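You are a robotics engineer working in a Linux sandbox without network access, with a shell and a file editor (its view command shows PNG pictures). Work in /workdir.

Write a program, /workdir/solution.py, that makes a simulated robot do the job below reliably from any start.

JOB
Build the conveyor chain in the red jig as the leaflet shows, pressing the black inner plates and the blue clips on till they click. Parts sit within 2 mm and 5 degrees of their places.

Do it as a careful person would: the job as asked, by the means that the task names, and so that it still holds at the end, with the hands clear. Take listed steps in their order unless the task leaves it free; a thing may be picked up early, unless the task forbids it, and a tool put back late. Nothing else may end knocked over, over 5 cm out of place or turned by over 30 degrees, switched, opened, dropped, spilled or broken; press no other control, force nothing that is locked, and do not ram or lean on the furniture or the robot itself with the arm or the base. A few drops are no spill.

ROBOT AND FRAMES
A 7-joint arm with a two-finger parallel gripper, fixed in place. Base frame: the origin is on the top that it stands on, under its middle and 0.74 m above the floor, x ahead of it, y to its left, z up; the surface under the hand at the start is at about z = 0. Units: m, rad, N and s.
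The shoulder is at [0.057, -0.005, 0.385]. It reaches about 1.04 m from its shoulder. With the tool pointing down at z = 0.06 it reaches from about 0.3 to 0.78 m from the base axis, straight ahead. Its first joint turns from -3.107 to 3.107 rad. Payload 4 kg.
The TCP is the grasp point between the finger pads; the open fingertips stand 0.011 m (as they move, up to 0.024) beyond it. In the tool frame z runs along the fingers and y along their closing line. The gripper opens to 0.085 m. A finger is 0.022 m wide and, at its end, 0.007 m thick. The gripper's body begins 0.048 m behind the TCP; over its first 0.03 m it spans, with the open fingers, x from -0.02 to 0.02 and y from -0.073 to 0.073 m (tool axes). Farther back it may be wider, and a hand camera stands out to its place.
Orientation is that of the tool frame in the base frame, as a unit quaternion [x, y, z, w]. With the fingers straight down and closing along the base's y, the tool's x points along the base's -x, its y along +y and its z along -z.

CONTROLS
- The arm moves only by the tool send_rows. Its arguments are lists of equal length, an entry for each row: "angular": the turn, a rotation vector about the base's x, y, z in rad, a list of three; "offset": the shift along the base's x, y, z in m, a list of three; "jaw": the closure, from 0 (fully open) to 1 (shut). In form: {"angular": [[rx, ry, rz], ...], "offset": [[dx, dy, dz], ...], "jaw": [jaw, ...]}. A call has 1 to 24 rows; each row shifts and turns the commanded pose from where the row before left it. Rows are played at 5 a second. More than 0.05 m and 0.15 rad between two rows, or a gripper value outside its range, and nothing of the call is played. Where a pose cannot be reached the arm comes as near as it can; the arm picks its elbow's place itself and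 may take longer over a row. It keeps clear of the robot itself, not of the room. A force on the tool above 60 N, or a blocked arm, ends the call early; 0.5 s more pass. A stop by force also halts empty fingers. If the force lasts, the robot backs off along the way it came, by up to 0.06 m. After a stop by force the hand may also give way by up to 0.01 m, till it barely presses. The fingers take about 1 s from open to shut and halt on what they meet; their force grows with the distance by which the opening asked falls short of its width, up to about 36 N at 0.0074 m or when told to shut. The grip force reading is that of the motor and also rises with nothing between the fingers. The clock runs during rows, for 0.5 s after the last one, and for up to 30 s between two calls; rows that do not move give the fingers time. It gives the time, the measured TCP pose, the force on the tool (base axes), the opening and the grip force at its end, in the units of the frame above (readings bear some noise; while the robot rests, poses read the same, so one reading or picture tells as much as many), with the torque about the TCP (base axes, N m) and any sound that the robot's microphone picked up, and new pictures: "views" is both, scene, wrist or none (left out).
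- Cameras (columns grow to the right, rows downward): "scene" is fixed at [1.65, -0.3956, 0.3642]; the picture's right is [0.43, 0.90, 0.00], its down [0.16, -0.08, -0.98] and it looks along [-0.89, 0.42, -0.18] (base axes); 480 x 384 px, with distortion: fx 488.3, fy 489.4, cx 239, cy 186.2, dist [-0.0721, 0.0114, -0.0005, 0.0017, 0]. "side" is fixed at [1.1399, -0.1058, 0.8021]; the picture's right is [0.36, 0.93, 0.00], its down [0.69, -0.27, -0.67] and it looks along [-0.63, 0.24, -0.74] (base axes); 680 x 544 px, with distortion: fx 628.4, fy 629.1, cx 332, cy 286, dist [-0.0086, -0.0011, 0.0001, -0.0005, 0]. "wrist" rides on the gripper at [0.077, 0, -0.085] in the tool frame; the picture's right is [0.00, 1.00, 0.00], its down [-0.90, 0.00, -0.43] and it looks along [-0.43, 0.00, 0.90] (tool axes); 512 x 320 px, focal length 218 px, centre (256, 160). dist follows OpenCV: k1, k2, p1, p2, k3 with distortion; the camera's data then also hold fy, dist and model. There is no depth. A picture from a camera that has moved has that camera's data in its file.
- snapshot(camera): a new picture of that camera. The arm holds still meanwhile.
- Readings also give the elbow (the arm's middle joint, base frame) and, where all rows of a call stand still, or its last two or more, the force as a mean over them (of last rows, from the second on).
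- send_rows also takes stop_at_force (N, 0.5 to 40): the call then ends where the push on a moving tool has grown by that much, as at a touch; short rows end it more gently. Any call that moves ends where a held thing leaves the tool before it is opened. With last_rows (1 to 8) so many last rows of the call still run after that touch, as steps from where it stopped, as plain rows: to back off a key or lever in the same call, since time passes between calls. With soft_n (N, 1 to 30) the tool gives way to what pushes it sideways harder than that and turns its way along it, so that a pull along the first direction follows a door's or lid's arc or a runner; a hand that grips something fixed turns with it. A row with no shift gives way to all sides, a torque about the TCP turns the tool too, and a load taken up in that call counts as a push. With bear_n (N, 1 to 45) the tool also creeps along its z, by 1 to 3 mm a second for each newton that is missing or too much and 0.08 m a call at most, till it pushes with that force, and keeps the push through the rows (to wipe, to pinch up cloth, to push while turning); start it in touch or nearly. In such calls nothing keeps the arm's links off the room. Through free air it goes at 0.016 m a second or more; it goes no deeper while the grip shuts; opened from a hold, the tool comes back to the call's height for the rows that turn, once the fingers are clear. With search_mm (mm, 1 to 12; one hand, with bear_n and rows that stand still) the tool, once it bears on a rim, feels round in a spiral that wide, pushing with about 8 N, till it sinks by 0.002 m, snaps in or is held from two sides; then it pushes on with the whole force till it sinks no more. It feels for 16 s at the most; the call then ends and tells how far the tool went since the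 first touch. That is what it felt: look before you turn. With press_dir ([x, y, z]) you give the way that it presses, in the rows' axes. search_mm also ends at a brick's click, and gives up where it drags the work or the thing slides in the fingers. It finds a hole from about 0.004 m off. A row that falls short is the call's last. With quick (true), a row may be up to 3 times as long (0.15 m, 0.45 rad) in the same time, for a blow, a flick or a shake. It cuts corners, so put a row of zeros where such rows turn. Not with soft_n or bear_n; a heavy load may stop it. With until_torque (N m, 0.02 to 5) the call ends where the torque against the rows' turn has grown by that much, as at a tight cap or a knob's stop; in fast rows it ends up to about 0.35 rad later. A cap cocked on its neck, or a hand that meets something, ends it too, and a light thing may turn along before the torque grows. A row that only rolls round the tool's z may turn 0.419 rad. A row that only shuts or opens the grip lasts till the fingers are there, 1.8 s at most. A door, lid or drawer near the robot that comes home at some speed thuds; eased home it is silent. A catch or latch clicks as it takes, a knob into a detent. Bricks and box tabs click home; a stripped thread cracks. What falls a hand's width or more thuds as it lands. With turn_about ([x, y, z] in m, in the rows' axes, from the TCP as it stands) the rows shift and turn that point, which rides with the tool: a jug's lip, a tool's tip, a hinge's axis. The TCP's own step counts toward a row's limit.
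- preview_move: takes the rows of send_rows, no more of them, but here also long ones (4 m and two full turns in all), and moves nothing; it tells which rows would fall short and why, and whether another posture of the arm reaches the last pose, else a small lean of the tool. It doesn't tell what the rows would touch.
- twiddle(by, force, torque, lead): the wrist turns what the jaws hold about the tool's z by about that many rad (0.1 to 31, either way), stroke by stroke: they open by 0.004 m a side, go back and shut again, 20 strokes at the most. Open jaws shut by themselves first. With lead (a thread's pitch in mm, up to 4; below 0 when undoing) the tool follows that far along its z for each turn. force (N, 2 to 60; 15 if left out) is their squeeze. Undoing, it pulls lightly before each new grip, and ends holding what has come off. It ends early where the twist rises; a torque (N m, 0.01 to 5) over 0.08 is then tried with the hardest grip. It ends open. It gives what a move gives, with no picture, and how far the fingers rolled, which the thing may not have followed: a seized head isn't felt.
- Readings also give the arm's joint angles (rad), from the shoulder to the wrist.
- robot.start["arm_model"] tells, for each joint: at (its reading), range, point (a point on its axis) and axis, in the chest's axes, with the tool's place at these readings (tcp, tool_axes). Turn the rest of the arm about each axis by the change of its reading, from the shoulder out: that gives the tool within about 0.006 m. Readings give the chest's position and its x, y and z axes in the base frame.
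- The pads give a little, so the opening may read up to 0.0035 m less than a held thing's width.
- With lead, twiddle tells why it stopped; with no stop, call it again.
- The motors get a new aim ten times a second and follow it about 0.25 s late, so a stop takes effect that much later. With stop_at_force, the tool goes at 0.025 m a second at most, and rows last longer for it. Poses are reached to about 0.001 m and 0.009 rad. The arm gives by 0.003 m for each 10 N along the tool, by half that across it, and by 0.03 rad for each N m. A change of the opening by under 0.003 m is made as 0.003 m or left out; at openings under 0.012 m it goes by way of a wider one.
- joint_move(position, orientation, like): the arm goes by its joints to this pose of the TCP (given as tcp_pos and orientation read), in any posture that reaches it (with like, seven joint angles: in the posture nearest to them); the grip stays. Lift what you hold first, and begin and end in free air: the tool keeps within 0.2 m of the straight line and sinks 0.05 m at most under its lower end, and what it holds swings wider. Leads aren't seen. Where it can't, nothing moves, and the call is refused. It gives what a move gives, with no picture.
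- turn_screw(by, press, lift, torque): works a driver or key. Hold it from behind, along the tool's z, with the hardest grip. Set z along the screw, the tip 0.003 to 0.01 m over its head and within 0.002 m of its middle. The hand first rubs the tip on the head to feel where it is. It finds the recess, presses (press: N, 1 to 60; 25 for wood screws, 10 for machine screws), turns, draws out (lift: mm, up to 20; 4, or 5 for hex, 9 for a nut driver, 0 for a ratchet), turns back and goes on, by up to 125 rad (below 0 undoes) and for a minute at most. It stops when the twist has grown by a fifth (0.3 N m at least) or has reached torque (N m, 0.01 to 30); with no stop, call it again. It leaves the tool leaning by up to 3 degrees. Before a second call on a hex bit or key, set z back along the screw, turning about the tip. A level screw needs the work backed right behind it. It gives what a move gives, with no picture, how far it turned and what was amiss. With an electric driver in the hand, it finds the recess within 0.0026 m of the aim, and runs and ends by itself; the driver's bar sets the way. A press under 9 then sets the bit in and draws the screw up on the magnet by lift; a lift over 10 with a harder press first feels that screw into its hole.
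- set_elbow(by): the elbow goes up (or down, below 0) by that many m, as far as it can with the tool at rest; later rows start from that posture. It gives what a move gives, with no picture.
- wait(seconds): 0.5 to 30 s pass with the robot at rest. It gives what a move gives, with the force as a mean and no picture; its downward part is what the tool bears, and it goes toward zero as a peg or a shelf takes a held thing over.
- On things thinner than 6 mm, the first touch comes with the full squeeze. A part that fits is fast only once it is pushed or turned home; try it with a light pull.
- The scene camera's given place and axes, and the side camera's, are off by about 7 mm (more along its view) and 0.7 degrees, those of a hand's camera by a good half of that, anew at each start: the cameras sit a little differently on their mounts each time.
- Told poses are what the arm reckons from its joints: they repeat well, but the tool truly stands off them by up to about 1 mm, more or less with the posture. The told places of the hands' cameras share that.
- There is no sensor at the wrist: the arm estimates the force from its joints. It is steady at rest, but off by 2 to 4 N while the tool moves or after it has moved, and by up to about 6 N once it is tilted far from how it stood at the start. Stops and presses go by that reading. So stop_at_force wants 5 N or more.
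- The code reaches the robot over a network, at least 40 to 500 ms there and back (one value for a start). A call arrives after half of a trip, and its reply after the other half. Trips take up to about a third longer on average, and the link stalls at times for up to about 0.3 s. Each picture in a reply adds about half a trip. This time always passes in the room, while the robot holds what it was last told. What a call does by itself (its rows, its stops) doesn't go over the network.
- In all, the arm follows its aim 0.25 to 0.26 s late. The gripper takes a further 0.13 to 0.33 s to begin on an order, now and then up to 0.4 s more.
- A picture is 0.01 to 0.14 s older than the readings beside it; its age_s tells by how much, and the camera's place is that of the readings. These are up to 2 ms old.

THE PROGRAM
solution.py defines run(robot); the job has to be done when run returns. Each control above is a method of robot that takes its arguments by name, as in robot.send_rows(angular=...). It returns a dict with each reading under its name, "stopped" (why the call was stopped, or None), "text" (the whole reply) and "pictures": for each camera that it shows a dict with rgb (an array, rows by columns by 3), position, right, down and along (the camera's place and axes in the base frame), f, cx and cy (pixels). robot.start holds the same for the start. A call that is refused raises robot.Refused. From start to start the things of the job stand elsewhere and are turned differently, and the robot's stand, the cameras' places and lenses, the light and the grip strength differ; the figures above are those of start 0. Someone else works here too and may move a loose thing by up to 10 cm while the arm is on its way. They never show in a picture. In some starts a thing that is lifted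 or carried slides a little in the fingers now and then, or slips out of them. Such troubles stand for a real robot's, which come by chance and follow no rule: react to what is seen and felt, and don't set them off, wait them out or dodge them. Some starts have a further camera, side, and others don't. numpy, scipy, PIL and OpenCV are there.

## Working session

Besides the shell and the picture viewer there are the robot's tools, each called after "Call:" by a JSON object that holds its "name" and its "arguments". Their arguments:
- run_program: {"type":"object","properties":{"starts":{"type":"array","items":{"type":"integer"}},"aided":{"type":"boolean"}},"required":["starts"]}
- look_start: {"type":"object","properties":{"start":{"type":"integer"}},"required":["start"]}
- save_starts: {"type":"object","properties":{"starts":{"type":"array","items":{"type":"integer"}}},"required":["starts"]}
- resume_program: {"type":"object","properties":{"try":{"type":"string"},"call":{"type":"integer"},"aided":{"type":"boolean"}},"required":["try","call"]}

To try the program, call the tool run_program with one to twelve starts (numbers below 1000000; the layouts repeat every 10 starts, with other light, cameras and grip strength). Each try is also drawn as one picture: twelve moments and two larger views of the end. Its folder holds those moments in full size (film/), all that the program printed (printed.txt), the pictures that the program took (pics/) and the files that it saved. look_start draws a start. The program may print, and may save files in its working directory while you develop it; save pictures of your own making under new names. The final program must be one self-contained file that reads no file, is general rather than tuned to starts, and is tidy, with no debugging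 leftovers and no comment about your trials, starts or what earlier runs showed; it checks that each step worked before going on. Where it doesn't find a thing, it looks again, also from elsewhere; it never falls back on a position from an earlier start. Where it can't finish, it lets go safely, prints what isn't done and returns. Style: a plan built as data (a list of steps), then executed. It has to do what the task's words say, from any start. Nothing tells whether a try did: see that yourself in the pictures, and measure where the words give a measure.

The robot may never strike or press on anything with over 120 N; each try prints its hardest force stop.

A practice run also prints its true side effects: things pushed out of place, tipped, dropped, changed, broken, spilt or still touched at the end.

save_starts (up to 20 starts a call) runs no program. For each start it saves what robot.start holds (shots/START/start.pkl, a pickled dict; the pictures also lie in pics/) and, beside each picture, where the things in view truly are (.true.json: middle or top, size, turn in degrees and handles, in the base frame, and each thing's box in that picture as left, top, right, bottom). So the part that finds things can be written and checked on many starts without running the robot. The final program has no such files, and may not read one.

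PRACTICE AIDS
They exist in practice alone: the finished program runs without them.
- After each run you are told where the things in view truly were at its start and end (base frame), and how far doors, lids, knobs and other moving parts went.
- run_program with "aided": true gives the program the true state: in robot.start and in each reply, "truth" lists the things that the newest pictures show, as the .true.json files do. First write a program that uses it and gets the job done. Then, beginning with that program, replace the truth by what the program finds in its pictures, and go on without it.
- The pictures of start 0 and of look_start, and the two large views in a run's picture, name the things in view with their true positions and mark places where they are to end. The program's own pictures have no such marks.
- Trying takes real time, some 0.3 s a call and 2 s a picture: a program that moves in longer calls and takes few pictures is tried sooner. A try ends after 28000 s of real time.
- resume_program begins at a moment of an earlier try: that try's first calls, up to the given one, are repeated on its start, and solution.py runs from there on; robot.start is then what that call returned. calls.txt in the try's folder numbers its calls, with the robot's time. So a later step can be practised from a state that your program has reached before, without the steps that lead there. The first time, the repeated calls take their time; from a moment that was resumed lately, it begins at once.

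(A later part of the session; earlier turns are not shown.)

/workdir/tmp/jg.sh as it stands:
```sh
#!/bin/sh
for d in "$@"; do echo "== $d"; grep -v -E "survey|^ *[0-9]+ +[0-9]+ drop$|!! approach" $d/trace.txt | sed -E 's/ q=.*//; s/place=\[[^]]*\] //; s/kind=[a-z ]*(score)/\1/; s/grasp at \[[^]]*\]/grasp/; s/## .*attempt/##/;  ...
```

Call:
{"name": "run_program", "arguments": {"starts": [70,73,76,77,71,78], "aided": true}}

```text
start 70: the program ran to its end; ended at 1818 s after 716 calls; force stops 0; side effects: none; picture: runs/028_start70/film.png
truly, at the start (base frame, m): pin link middle [0.414, 0.047, 0.02], turned 176.0 degrees; outer plate middle [0.166, 0.126, 0.02], turned -1.0 degrees; pin link middle [0.715, 0.018, 0.02], turned -107.0 degrees; outer plate middle [0.169, 0.236, 0.02], turned -1.0 degrees; bush link middle [0.747, 0.313, 0.012], turned 0.0 degrees; bush link middle [0.787, 0.109, 0.012], turned 100.0 degrees; bush link middle [0.886, 0.21, 0.012], turned 41.0 degrees; nylon roller middle [0.395, 0.27, 0.008], turned -117.0 degrees; nylon roller middle [0.346, 0.341, 0.008], turned -15.0 degrees; nylon roller middle [0.642, 0.228, 0.008], turned -166.0 degrees; nylon roller middle [0.723, 0.249, 0.008], turned -95.0 degrees; nylon roller middle [0.549, 0.299, 0.008], turned 109.0 degrees; nylon roller middle [0.589, 0.372, 0.008], turned -138.0 degrees; push-on clip middle [0.168, 0.181, 0.019], turned -1.0 degrees; push-on clip middle [0.17, 0.291, 0.019], turned -1.0 degrees; inner plate middle [0.272, 0.124, 0.02], turned -1.0 degrees
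truly, at the end (base frame, m): pin link middle [0.567, 0.127, 0.009], turned 167.0 degrees; outer plate middle [0.102, 0.163, 0.02], turned 5.0 degrees; pin link middle [0.715, 0.018, 0.02], turned -107.0 degrees; outer plate middle [0.088, 0.283, 0.021], turned 4.0 degrees; bush link middle [0.747, 0.313, 0.012], turned 0.0 degrees; bush link middle [0.787, 0.109, 0.012], turned 100.0 degrees; bush link middle [0.886, 0.21, 0.012], turned 41.0 degrees; nylon roller middle [0.395, 0.27, 0.008], turned -117.0 degrees; nylon roller middle [0.346, 0.341, 0.008], turned -15.0 degrees; nylon roller middle [0.642, 0.228, 0.008], turned -166.0 degrees; nylon roller middle [0.723, 0.249, 0.008], turned -95.0 degrees; nylon roller middle [0.549, 0.299, 0.008], turned 109.0 degrees; nylon roller middle [0.589, 0.372, 0.008], turned -138.0 degrees; push-on clip middle [0.097, 0.218, 0.019], turned 5.0 degrees; push-on clip middle [0.088, 0.314, 0.009], turned 5.0 degrees; inner plate middle [0.207, 0.172, 0.02], turned 5.0 degrees
real time 1521 s, calls 747

start 73: the program ran to its end; ended at 996 s after 466 calls; force stops 0; side effects: none; picture: runs/028_start73/film.png
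truly, at the start (base frame, m): pin link middle [0.59, 0.324, 0.02], turned -102.0 degrees; outer plate middle [0.025, 0.25, 0.02], turned -13.0 degrees; pin link middle [0.675, 0.146, 0.02], turned -94.0 degrees; outer plate middle [0.05, 0.357, 0.02], turned -13.0 degrees; bush link middle [0.747, 0.046, 0.012], turned -28.0 degrees; bush link middle [0.413, 0.355, 0.012], turned -149.0 degrees; bush link middle [0.751, 0.137, 0.012], turned 144.0 degrees; nylon roller middle [0.324, 0.304, 0.008], turned -5.0 degrees; nylon roller middle [0.434, 0.289, 0.008], turned -68.0 degrees; nylon roller middle [0.258, 0.039, 0.008], turned -105.0 degrees; nylon roller middle [0.504, 0.304, 0.008], turned -144.0 degrees; nylon roller middle [0.698, 0.264, 0.008], turned -26.0 degrees; nylon roller middle [0.794, 0.255, 0.008], turned -5.0 degrees; push-on clip middle [0.038, 0.303, 0.019], turned -13.0 degrees; push-on clip middle [0.063, 0.41, 0.019], turned -13.0 degrees; inner plate middle [0.128, 0.225, 0.02], turned -13.0 degrees
truly, at the end (base frame, m): pin link middle [0.59, 0.324, 0.02], turned -102.0 degrees; outer plate middle [0.025, 0.25, 0.02], turned -13.0 degrees; pin link middle [0.675, 0.146, 0.02], turned -94.0 degrees; outer plate middle [0.6, 0.15, 0.002], turned -90.0 degrees; bush link middle [0.747, 0.046, 0.012], turned -28.0 degrees; bush link middle [0.413, 0.355, 0.012], turned -149.0 degrees; bush link middle [0.751, 0.137, 0.012], turned 144.0 degrees; nylon roller middle [0.377, 0.315, 0.008], turned 99.0 degrees; nylon roller middle [0.434, 0.289, 0.008], turned -68.0 degrees; nylon roller middle [0.258, 0.039, 0.008], turned -105.0 degrees; nylon roller middle [0.504, 0.304, 0.008], turned -144.0 degrees; nylon roller middle [0.698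, 0.264, 0.008], turned -26.0 degrees; nylon roller middle [0.794, 0.255, 0.008], turned -5.0 degrees; push-on clip middle [0.521, 0.096, 0.001], turned 45.0 degrees; push-on clip middle [0.402, 0.125, 0.001], turned -180.0 degrees; inner plate middle [0.128, 0.226, 0.02], turned -13.0 degrees
real time 954 s, calls 479

start 76: the program ran to its end; ended at 731 s after 289 calls; force stops 0; side effects: none; picture: runs/028_start76/film.png
truly, at the start (base frame, m): pin link middle [0.765, 0.096, 0.02], turned -52.0 degrees; outer plate middle [0.172, 0.202, 0.02], turned 11.0 degrees; pin link middle [0.83, 0.222, 0.02], turned -5.0 degrees; outer plate middle [0.152, 0.31, 0.02], turned 11.0 degrees; bush link middle [0.76, 0.43, 0.012], turned -88.0 degrees; bush link middle [0.503, 0.334, 0.012], turned -170.0 degrees; bush link middle [0.623, 0.061, 0.012], turned 84.0 degrees; nylon roller middle [0.494, 0.068, 0.008], turned -113.0 degrees; nylon roller middle [0.71, 0.178, 0.008], turned 58.0 degrees; nylon roller middle [0.379, 0.337, 0.008], turned -149.0 degrees; nylon roller middle [0.416, 0.08, 0.008], turned -8.0 degrees; nylon roller middle [0.546, 0.268, 0.008], turned 0.0 degrees; nylon roller middle [0.619, 0.373, 0.008], turned 117.0 degrees; push-on clip middle [0.162, 0.256, 0.019], turned 11.0 degrees; push-on clip middle [0.141, 0.364, 0.019], turned 11.0 degrees; inner plate middle [0.277, 0.222, 0.02], turned 11.0 degrees
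truly, at the end (base frame, m): pin link middle [0.765, 0.096, 0.02], turned -52.0 degrees; outer plate middle [0.168, 0.204, 0.02], turned 10.0 degrees; pin link middle [0.83, 0.222, 0.02], turned -5.0 degrees; outer plate middle [0.66, 0.296, 0.002], turned 0.0 degrees; bush link middle [0.76, 0.43, 0.012], turned -88.0 degrees; bush link middle [0.503, 0.334, 0.012], turned -170.0 degrees; bush link middle [0.623, 0.061, 0.012], turned 84.0 degrees; nylon roller middle [0.494, 0.068, 0.008], turned -113.0 degrees; nylon roller middle [0.71, 0.178, 0.008], turned 58.0 degrees; nylon roller middle [0.379, 0.337, 0.008], turned -149.0 degrees; nylon roller middle [0.416, 0.08, 0.008], turned -8.0 degrees; nylon roller middle [0.546, 0.268, 0.008], turned 0.0 degrees; nylon roller middle [0.619, 0.373, 0.008], turned 117.0 degrees; push-on clip middle [0.419, 0.27, 0.001], turned 180.0 degrees; push-on clip middle [0.239, 0.324, 0.023], turned -10.0 degrees; inner plate middle [0.34, 0.046, 0.002], turned -45.0 degrees
real time 713 s, calls 300

start 77: the program ran to its end; ended at 605 s after 266 calls; force stops 0; side effects: none; picture: runs/028_start77/film.png
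truly, at the start (base frame, m): pin link middle [0.759, 0.258, 0.02], turned 46.0 degrees; outer plate middle [0.148, 0.244, 0.02], turned -19.0 degrees; pin link middle [0.847, 0.387, 0.02], turned 58.0 degrees; outer plate middle [0.184, 0.348, 0.02], turned -19.0 degrees; bush link middle [0.628, 0.313, 0.012], turned -176.0 degrees; bush link middle [0.729, 0.067, 0.012], turned -72.0 degrees; bush link middle [0.524, 0.035, 0.012], turned -103.0 degrees; nylon roller middle [0.445, 0.348, 0.008], turned 123.0 degrees; nylon roller middle [0.533, 0.444, 0.008], turned 51.0 degrees; nylon roller middle [0.533, 0.311, 0.008], turned -139.0 degrees; nylon roller middle [0.355, 0.125, 0.008], turned 12.0 degrees; nylon roller middle [0.668, 0.435, 0.008], turned -20.0 degrees; nylon roller middle [0.539, 0.136, 0.008], turned 120.0 degrees; push-on clip middle [0.166, 0.296, 0.019], turned -19.0 degrees; push-on clip middle [0.203, 0.4, 0.019], turned -19.0 degrees; inner plate middle [0.248, 0.209, 0.02], turned -19.0 degrees
truly, at the end (base frame, m): pin link middle [0.759, 0.258, 0.02], turned 46.0 degrees; outer plate middle [0.148, 0.244, 0.02], turned -19.0 degrees; pin link middle [0.847, 0.387, 0.02], turned 58.0 degrees; outer plate middle [0.581, 0.374, 0.002], turned 0.0 degrees; bush link middle [0.628, 0.313, 0.012], turned -176.0 degrees; bush link middle [0.729, 0.067, 0.012], turned -72.0 degrees; bush link middle [0.524, 0.035, 0.012], turned -103.0 degrees; nylon roller middle [0.445, 0.348, 0.008], turned 123.0 degrees; nylon roller middle [0.533, 0.444, 0.008], turned 51.0 degrees; nylon roller middle [0.533, 0.311, 0.008], turned -139.0 degrees; nylon roller middle [0.355, 0.125, 0.008], turned 12.0 degrees; nylon roller middle [0.668,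 0.435, 0.008], turned -20.0 degrees; nylon roller middle [0.539, 0.136, 0.008], turned 120.0 degrees; push-on clip middle [0.166, 0.296, 0.019], turned -19.0 degrees; push-on clip middle [0.461, 0.094, 0.001], turned 90.0 degrees; inner plate middle [0.248, 0.209, 0.02], turned -19.0 degrees
real time 600 s, calls 276

start 71: the program ran to its end; ended at 276 s after 114 calls; force stops 0; side effects: none; picture: runs/028_start71/film.png
truly, at the start (base frame, m): pin link middle [0.127, -0.264, 0.02], turned -176.0 degrees; outer plate middle [0.842, -0.129, 0.02], turned -174.0 degrees; pin link middle [0.417, -0.313, 0.02], turned -168.0 degrees; outer plate middle [0.853, -0.238, 0.02], turned -174.0 degrees; bush link middle [0.2, -0.247, 0.012], turned -82.0 degrees; bush link middle [0.479, -0.077, 0.012], turned 81.0 degrees; bush link middle [0.265, -0.245, 0.012], turned 123.0 degrees; nylon roller middle [0.627, -0.052, 0.008], turned 38.0 degrees; nylon roller middle [0.242, -0.161, 0.008], turned 127.0 degrees; nylon roller middle [0.567, -0.342, 0.008], turned 33.0 degrees; nylon roller middle [0.386, -0.076, 0.008], turned 100.0 degrees; nylon roller middle [0.352, 0.017, 0.008], turned 55.0 degrees; nylon roller middle [0.577, -0.093, 0.008], turned -155.0 degrees; push-on clip middle [0.847, -0.183, 0.019], turned -174.0 degrees; push-on clip middle [0.858, -0.293, 0.019], turned -174.0 degrees; inner plate middle [0.736, -0.139, 0.02], turned -174.0 degrees
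truly, at the end (base frame, m): pin link middle [0.127, -0.264, 0.02], turned -176.0 degrees; outer plate middle [0.826, -0.081, 0.02], turned 173.0 degrees; pin link middle [0.417, -0.313, 0.02], turned -168.0 degrees; outer plate middle [0.814, -0.191, 0.02], turned 173.0 degrees; bush link middle [0.2, -0.247, 0.012], turned -82.0 degrees; bush link middle [0.479, -0.077, 0.012], turned 81.0 degrees; bush link middle [0.265, -0.245, 0.012], turned 123.0 degrees; nylon roller middle [0.627, -0.052, 0.008], turned 38.0 degrees; nylon roller middle [0.242, -0.161, 0.008], turned 127.0 degrees; nylon roller middle [0.567, -0.342, 0.008], turned 33.0 degrees; nylon roller middle [0.386, -0.076, 0.008], turned 100.0 degrees; nylon roller middle [0.352, 0.017, 0.008], turned 55.0 degrees; nylon roller middle [0.577, -0.093, 0.008], turned -155.0 degrees; push-on clip middle [0.679, -0.09, 0.009], turned -168.0 degrees; push-on clip middle [0.808, -0.245, 0.019], turned 173.0 degrees; inner plate middle [0.721, -0.067, 0.02], turned 171.0 degrees
real time 304 s, calls 120

start 78: the program ran to its end; ended at 1838 s after 902 calls; force stops 0; side effects: none; picture: runs/028_start78/film.png
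truly, at the start (base frame, m): pin link middle [0.763, 0.265, 0.02], turned 55.0 degrees; outer plate middle [-0.004, 0.234, 0.02], turned -2.0 degrees; pin link middle [0.649, 0.213, 0.02], turned 89.0 degrees; outer plate middle [-0.001, 0.344, 0.02], turned -2.0 degrees; bush link middle [0.4, 0.159, 0.012], turned -32.0 degrees; bush link middle [0.657, 0.357, 0.012], turned -98.0 degrees; bush link middle [0.447, 0.353, 0.012], turned 160.0 degrees; nylon roller middle [0.204, 0.438, 0.008], turned 52.0 degrees; nylon roller middle [0.234, 0.331, 0.008], turned -52.0 degrees; nylon roller middle [0.287, 0.092, 0.008], turned -83.0 degrees; nylon roller middle [0.13, 0.064, 0.008], turned -101.0 degrees; nylon roller middle [0.565, 0.315, 0.008], turned -62.0 degrees; nylon roller middle [0.471, 0.023, 0.008], turned -165.0 degrees; push-on clip middle [-0.003, 0.289, 0.019], turned -2.0 degrees; push-on clip middle [0.001, 0.399, 0.019], turned -2.0 degrees; inner plate middle [0.101, 0.23, 0.02], turned -2.0 degrees
truly, at the end (base frame, m): pin link middle [0.763, 0.265, 0.02], turned 55.0 degrees; outer plate middle [0.041, 0.376, 0.013], turned -15.0 degrees; pin link middle [0.649, 0.213, 0.02], turned 89.0 degrees; outer plate middle [-0.011, 0.385, 0.01], turned 3.0 degrees; bush link middle [0.4, 0.159, 0.012], turned -32.0 degrees; bush link middle [0.657, 0.357, 0.012], turned -98.0 degrees; bush link middle [0.447, 0.353, 0.012], turned 160.0 degrees; nylon roller middle [0.204, 0.438, 0.008], turned 52.0 degrees; nylon roller middle [0.234, 0.332, 0.008], turned -52.0 degrees; nylon roller middle [0.287, 0.092, 0.008], turned -83.0 degrees; nylon roller middle [0.13, 0.064, 0.008], turned -101.0 degrees; nylon roller middle [0.565, 0.315,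 0.008], turned -62.0 degrees; nylon roller middle [0.471, 0.023, 0.008], turned -165.0 degrees; push-on clip middle [0.079, 0.426, 0.011], turned -167.0 degrees; push-on clip middle [0.079, 0.42, 0.009], turned -9.0 degrees; inner plate middle [0.076, 0.29, 0.02], turned -11.0 degrees
real time 1533 s, calls 923
```

```bash
cd /workdir && sed -i 's/s\/the fingers \/\/'"'"'/s\/the fingers \/\/; s\/had to be drawn.*\/dragged\/; s\/ grip \/ g\/; s\/ pitch \/ p\/; s\/ direct \/ d\/; s\/grasp cost \/G\/'"'"'/' tmp/jg.sh && tmp/jg.sh runs/028_start7[0168] | grep -v '^$' | sed 's/[0-9]* DRAG |//g' | cut -c1-1100; tmp/jg.sh runs/028_start7[37] | grep '##' | sed 's/[0-9]* DRAG |//g' | cut -c1-700
```

```text
== runs/028_start70
27 get clip 0|34 G1.0 g0 p0.0 d1
43 get clip 1|53 F0.50 [-331, 91, 9] t6 true=2.1mm,0|78 F0.47 [-331, 91, 7] t0 true=0.3mm,0|86 ## 1: the clip dragged|102 F0.56 [-414, 86, 7] t0 true=0.7mm,0|103 G6.6 g0 p0.7 d1|106 ## 2: did not close on the clip|134 F0.61 [-415, 82, 7] t0 true=0.8mm,0|143 G21.6 g0 p0.7 d1|145 ## 3: met something over the clip|171 F0.42 [-382, -6, 19] t0 true=2.1mm,0|189 F0.45 [-381, -7, 18] t0 true=1.3mm,0|189 ## 4: the clip lies where cannot take it|207 F0.73 [-415, 82, 7] t0 true=1.0mm,0|232 F0.44 [-415, 82, 9] t4 true=2.1mm,0|242 ## 5: the clip dragged|262 F0.33 [-426, 112, 10] t18 true=2.3mm,0|291 F0.25 [-426, 112, 7] t0 true=0.3mm,0|296 G1.6 g0 p0.0 d1|298 ## 6: met something over the clip|322 F0.65 [-426, 111, 7] t0 true=0.6mm,0|330 G5.7 g0 p0.4 d1|332 ## 7: met something over the clip|364 F0.67 [-426, 112, 9] t7 true=1.6mm,0|373 ## 8: the clip dragged|373 ## LOST
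373 get outer plate 0|378 G0.2 g0 p0.0 d1
387 get outer plate 1|395 F0.60 [-77, -116, 12] t77|401 ## 1: the outer plate dragged|417 F0.47 [-76, -111, 12] t69|428 F0.47 [-76, -109, 12] t76|435 ## 2: the outer plate dragged|452 F0.52 [-74, -92, 13] t70|458 ## 3: the outer plate dragged|474 F0.51 [-59, -78, 13] t71|485 F0.47 [-59, -77, 13] t75|491 ## 4: the outer plate dragged|499 F0.50 [-36, -74, 13] t75|510 F0.46 [-36, -74, 13] t75|517 ## 5: the outer plate dragged|530 F0.57 [-11, -76, 12] t76|536 ## 6: the outer plate dragged|550 F0.54 [14, -73, 13] t76|556 ## 7: the outer plate dragged|564 F0.55 [38, -75, 13] t76|570 ## 8: the outer plate dragged|570 ## LOST
570 get inner plate 0|574 G0.2 g0 p-0.2 d1
583 get inner plate 1|594 F0.73 [-254, 70, 7] t0|599 G5.4 g0 p-0.1 d1|601 ## 1: met something over the inner plate|613 F0.81 [-254, 70, 7] t0|619 G9.1 g0 p0.4 d1|621 ## 2: met something over the inner plate|634 F0.84 [-254, 70, 7] t0|642 ## 3: the inner plate dragged|653 F0.78 [-221, 67, 4] t6|661 ## 4: the inner plate dragged|669 F0.85 [-205, 62, -0] t0|671 G0.3 g0 p-0.1 d1
680 get inner plate 2|692 F0.71 [-294, 96, 23] t6|697 G25.6 g0 p-0.3 d0|705 put aside|707 G0.0 g0 p-0.1 d1|716 put aside|
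== runs/028_start71
27 get clip 0|29 G2.3 g0 p0.5 d1
42 get clip 1|50 F0.86 [176, 2, 10] t0 true=1.2mm,4|51 G4.1 g0 p0.0 d1
60 get clip 2|68 F0.78 [202, 8, 7] t0 true=0.3mm,180|74 ## 1: the clip dragged|82 F0.40 [179, 95, 7] t0 true=0.7mm,180|91 F0.37 [179, 94, 7] t15 true=1.0mm,180|91 ## 2: there is no free way for the hand|92 ## 3: there is no free way for the hand|93 ## 4: there is no free way for the hand|94 ## 5: there is no free way for the hand|95 ## 6: there is no free way for the hand|96 ## 7: there is no free way for the hand|97 ## 8: there is no free way for the hand|98 ## LOST
98 get inner plate 0|98 ## 1: there is no free way for the hand|99 ## 2: there is no free way for the hand|100 ## 3: there is no free way for the hand|101 ## 4: there is no free way for the hand|102 ## 5: there is no free way for the hand|103 ## 6: there is no free way for the hand|104 ## 7: there is no free way for the hand|105 ## 8: there is no free way for the hand|106 ## LOST
106 get outer plate 0|106 ## 1: there is no free way for the hand|107 ## 2: there is no free way for the hand|108 ## 3: there is no free way for the hand|109 ## 4: there is no free way for the hand|110 ## 5: there is no free way for the hand|111 ## 6: there is no free way for the hand|112 ## 7: there is no free way for the hand|113 ## 8: there is no free way for the hand|114 ## LOST|
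== runs/028_start76
27 get outer plate 0|34 G0.3 g0 p-0.1 d1
44 get outer plate 1|61 F0.69 [-356, 124, 20] t7 true=1.5mm,7|67 G25.4 g0 p-0.1 d0|75 put aside|77 G0.0 g0 p0.0 d1
86 get outer plate 2|98 F0.47 [-263, 126, 9] t0 true=14.6mm,0|115 F0.67 [-256, 114, 7] t0 true=0.9mm,0|122 G12.5 g1 p0.0 d1|131 put aside
131 get inner plate 0|133 G1.1 g0 p-0.2 d1
142 get inner plate 1|155 F0.85 [-125, 73, -0] t0 true=1.1mm,0|177 F0.80 [-125, 73, -0] t0 true=0.8mm,0|181 G0.2 g0 p0.0 d1
190 get inner plate 2|198 F0.67 [-163, 15, 7] t30 true=1.3mm,32|204 ## 1: the inner plate dragged|213 F0.83 [-171, -57, -0] t0 true=1.5mm,0|214 G0.4 g0 p-0.3 d1|223 put aside
223 get clip 0|227 G0.2 g0 p0.0 d1
237 get clip 1|248 F0.06 [-284, 142, 24] t26|254 G2.6 g0 p0.1 d1
263 get clip 2|274 F0.86 [-311, 156, 7] t0 true=0.6mm,0|279 G34.6 g0 p0.7 d1|289 put aside|
== runs/028_start78
51 get inner plate 0|55 G1.1 g0 p-0.1 d1
65 get inner plate 1|81 F0.77 [-150, 66, -0] t0|83 G4.2 g0 p-0.3 d1
94 get inner plate 2|116 F0.73 [-242, 107, 18] t0|122 G0.2 g0 p-0.1 d1|132 put aside
132 get outer plate 0|139 G0.5 g0 p0.1 d1
148 get outer plate 1|182 F0.64 [-348, 78, 8] t0 true=0.6mm,180|185 G12.8 g1 p0.0 d1|189 ## 1: stopped in row 7: the held thing left the tool|218 F0.37 [-346, 81, 8] t0 true=0.8mm,180|254 F0.34 [-346, 81, 8] t0 true=0.9mm,180|258 G11.1 g1 p-0.5 d1
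267 get outer plate 2|292 F0.44 [-293, 85, 13] t12 true=1.3mm,16|316 F0.41 [-293, 85, 13] t12 true=1.0mm,16|325 G4.2 g0 p-0.1 d1|328 ## 1: did not close on the outer plate|354 F0.35 [-295, 75, 15] t15 true=3.9mm,4|383 F0.56 [-295, 75, 10] t0 true=0.9mm,4|390 ## 2: the arm fell short of its aim|391 ## 3: the arm fell short of its aim|392 ## 4: the arm fell short of its aim|393 ## 5: the arm fell short of its aim|394 ## 6: the arm fell short of its aim|395 ## 7: the arm fell short of its aim|396 ## 8: the arm fell short of its aim|396 ## LOST
396 get clip 0|402 G0.6 g0 p0.0 d1
416 get clip 1|439 F0.85 [-296, 122, 16] t15 true=1.2mm,15|447 G28.6 g0 p-0.9 d0|451 ## 1: stopped in row 8: the held thing left the tool|472 F0.76 [-359, 69, 16] t14 true=1.6mm,166|508 F0.74 [-359, 69, 16] t14 true=1.6mm,166|514 G32.2 g0 p0.5 d0|522 put aside|524 G5.6 g0 p0.4 d1
552 get clip 2|584 F0.77 [-293, 130, 14] t9 true=9.2mm,180|593 ## 1: the clip dragged|624 F0.57 [-301, 190, 10] t5 true=3.0mm,180|631 ## 2: the clip dragged|657 F0.54 [-301, 190, 9] t5 true=2.0mm,180|668 ## 3: the clip dragged|694 F0.45 [-317, 229, 8] t25 true=11.2mm,180|725 F0.42 [-317, 229, 8] t14 true=10.5mm,180|750 G0.2 g0 p0.0 d1|753 ## 4: did not close on the clip|782 F0.80 [-317, 228, 10] t4 true=10.4mm,180|788 ## 5: the clip dragged|820 F0.80 [-302, 213, 10] t5 true=10.9mm,180|830 ## 6: the clip dragged|857 F0.79 [-281, 205, 10] t4 true=9.3mm,180|864 ## 7: the clip dragged|892 F0.71 [-271, 191, 10] t0 true=7.5mm,180|897 G0.3 g0 p0.0 d1|899 ## 8: met something over the clip|900 ## LOST|
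225 get inner plate 2|242 F0.73 [-242, 83, 14] t30|253 ## 1: the inner plate dragged|262 F0.78 [-171, 59, 5] t6|269 ## 2: the inner plate dragged|279 F0.80 [-160, 71, -0] t0|280 G2.1 g0 p-0.3 d1|292 put aside
304 get outer plate 1|326 F0.71 [-353, 107, 14] t26 true=0.5mm,30|335 ## 1: the outer plate dragged|371 F0.65 [-433, 126, 4] t6 true=1.1mm,6|377 ## 2: the outer plate dragged|410 F0.70 [-436, 140, -0] t0 true=0.5mm,0|412 G0.5 g0 p0.0 d1
134 get inner plate 2|146 F0.70 [-207, 94, 13] t25|159 ## 1: the inner plate dragged|171 F0.69 [-187, 123, 7] t0|173 G0.9 g0 p-0.1 d1|182 put aside
```

```bash
cd /workdir && ls && wc -l src/* && cat build.sh
```

```text
__pycache__
build.sh
core.py
dev.py
devlog.py
dims.py
dims2.py
geo.py
mont.py
pics
runs
shots
solution.py
src
start0
tail_dev.py
tail_drop.py
tail_exp.py
tail_juggle.py
tail_resume.py
tail_survey.py
tmp
xlib.py
  125 src/a_geometry.py
  229 src/b_arm.py
  232 src/c_vision.py
  387 src/d_things.py
  247 src/e_bench.py
  443 src/f_builder.py
 1663 total
#!/bin/sh
# dev: build core.py from src/*.py, and solution.py = core + optional tail
cd /workdir; cat src/[a-z]_*.py > core.py; cat core.py $1 > solution.py
```

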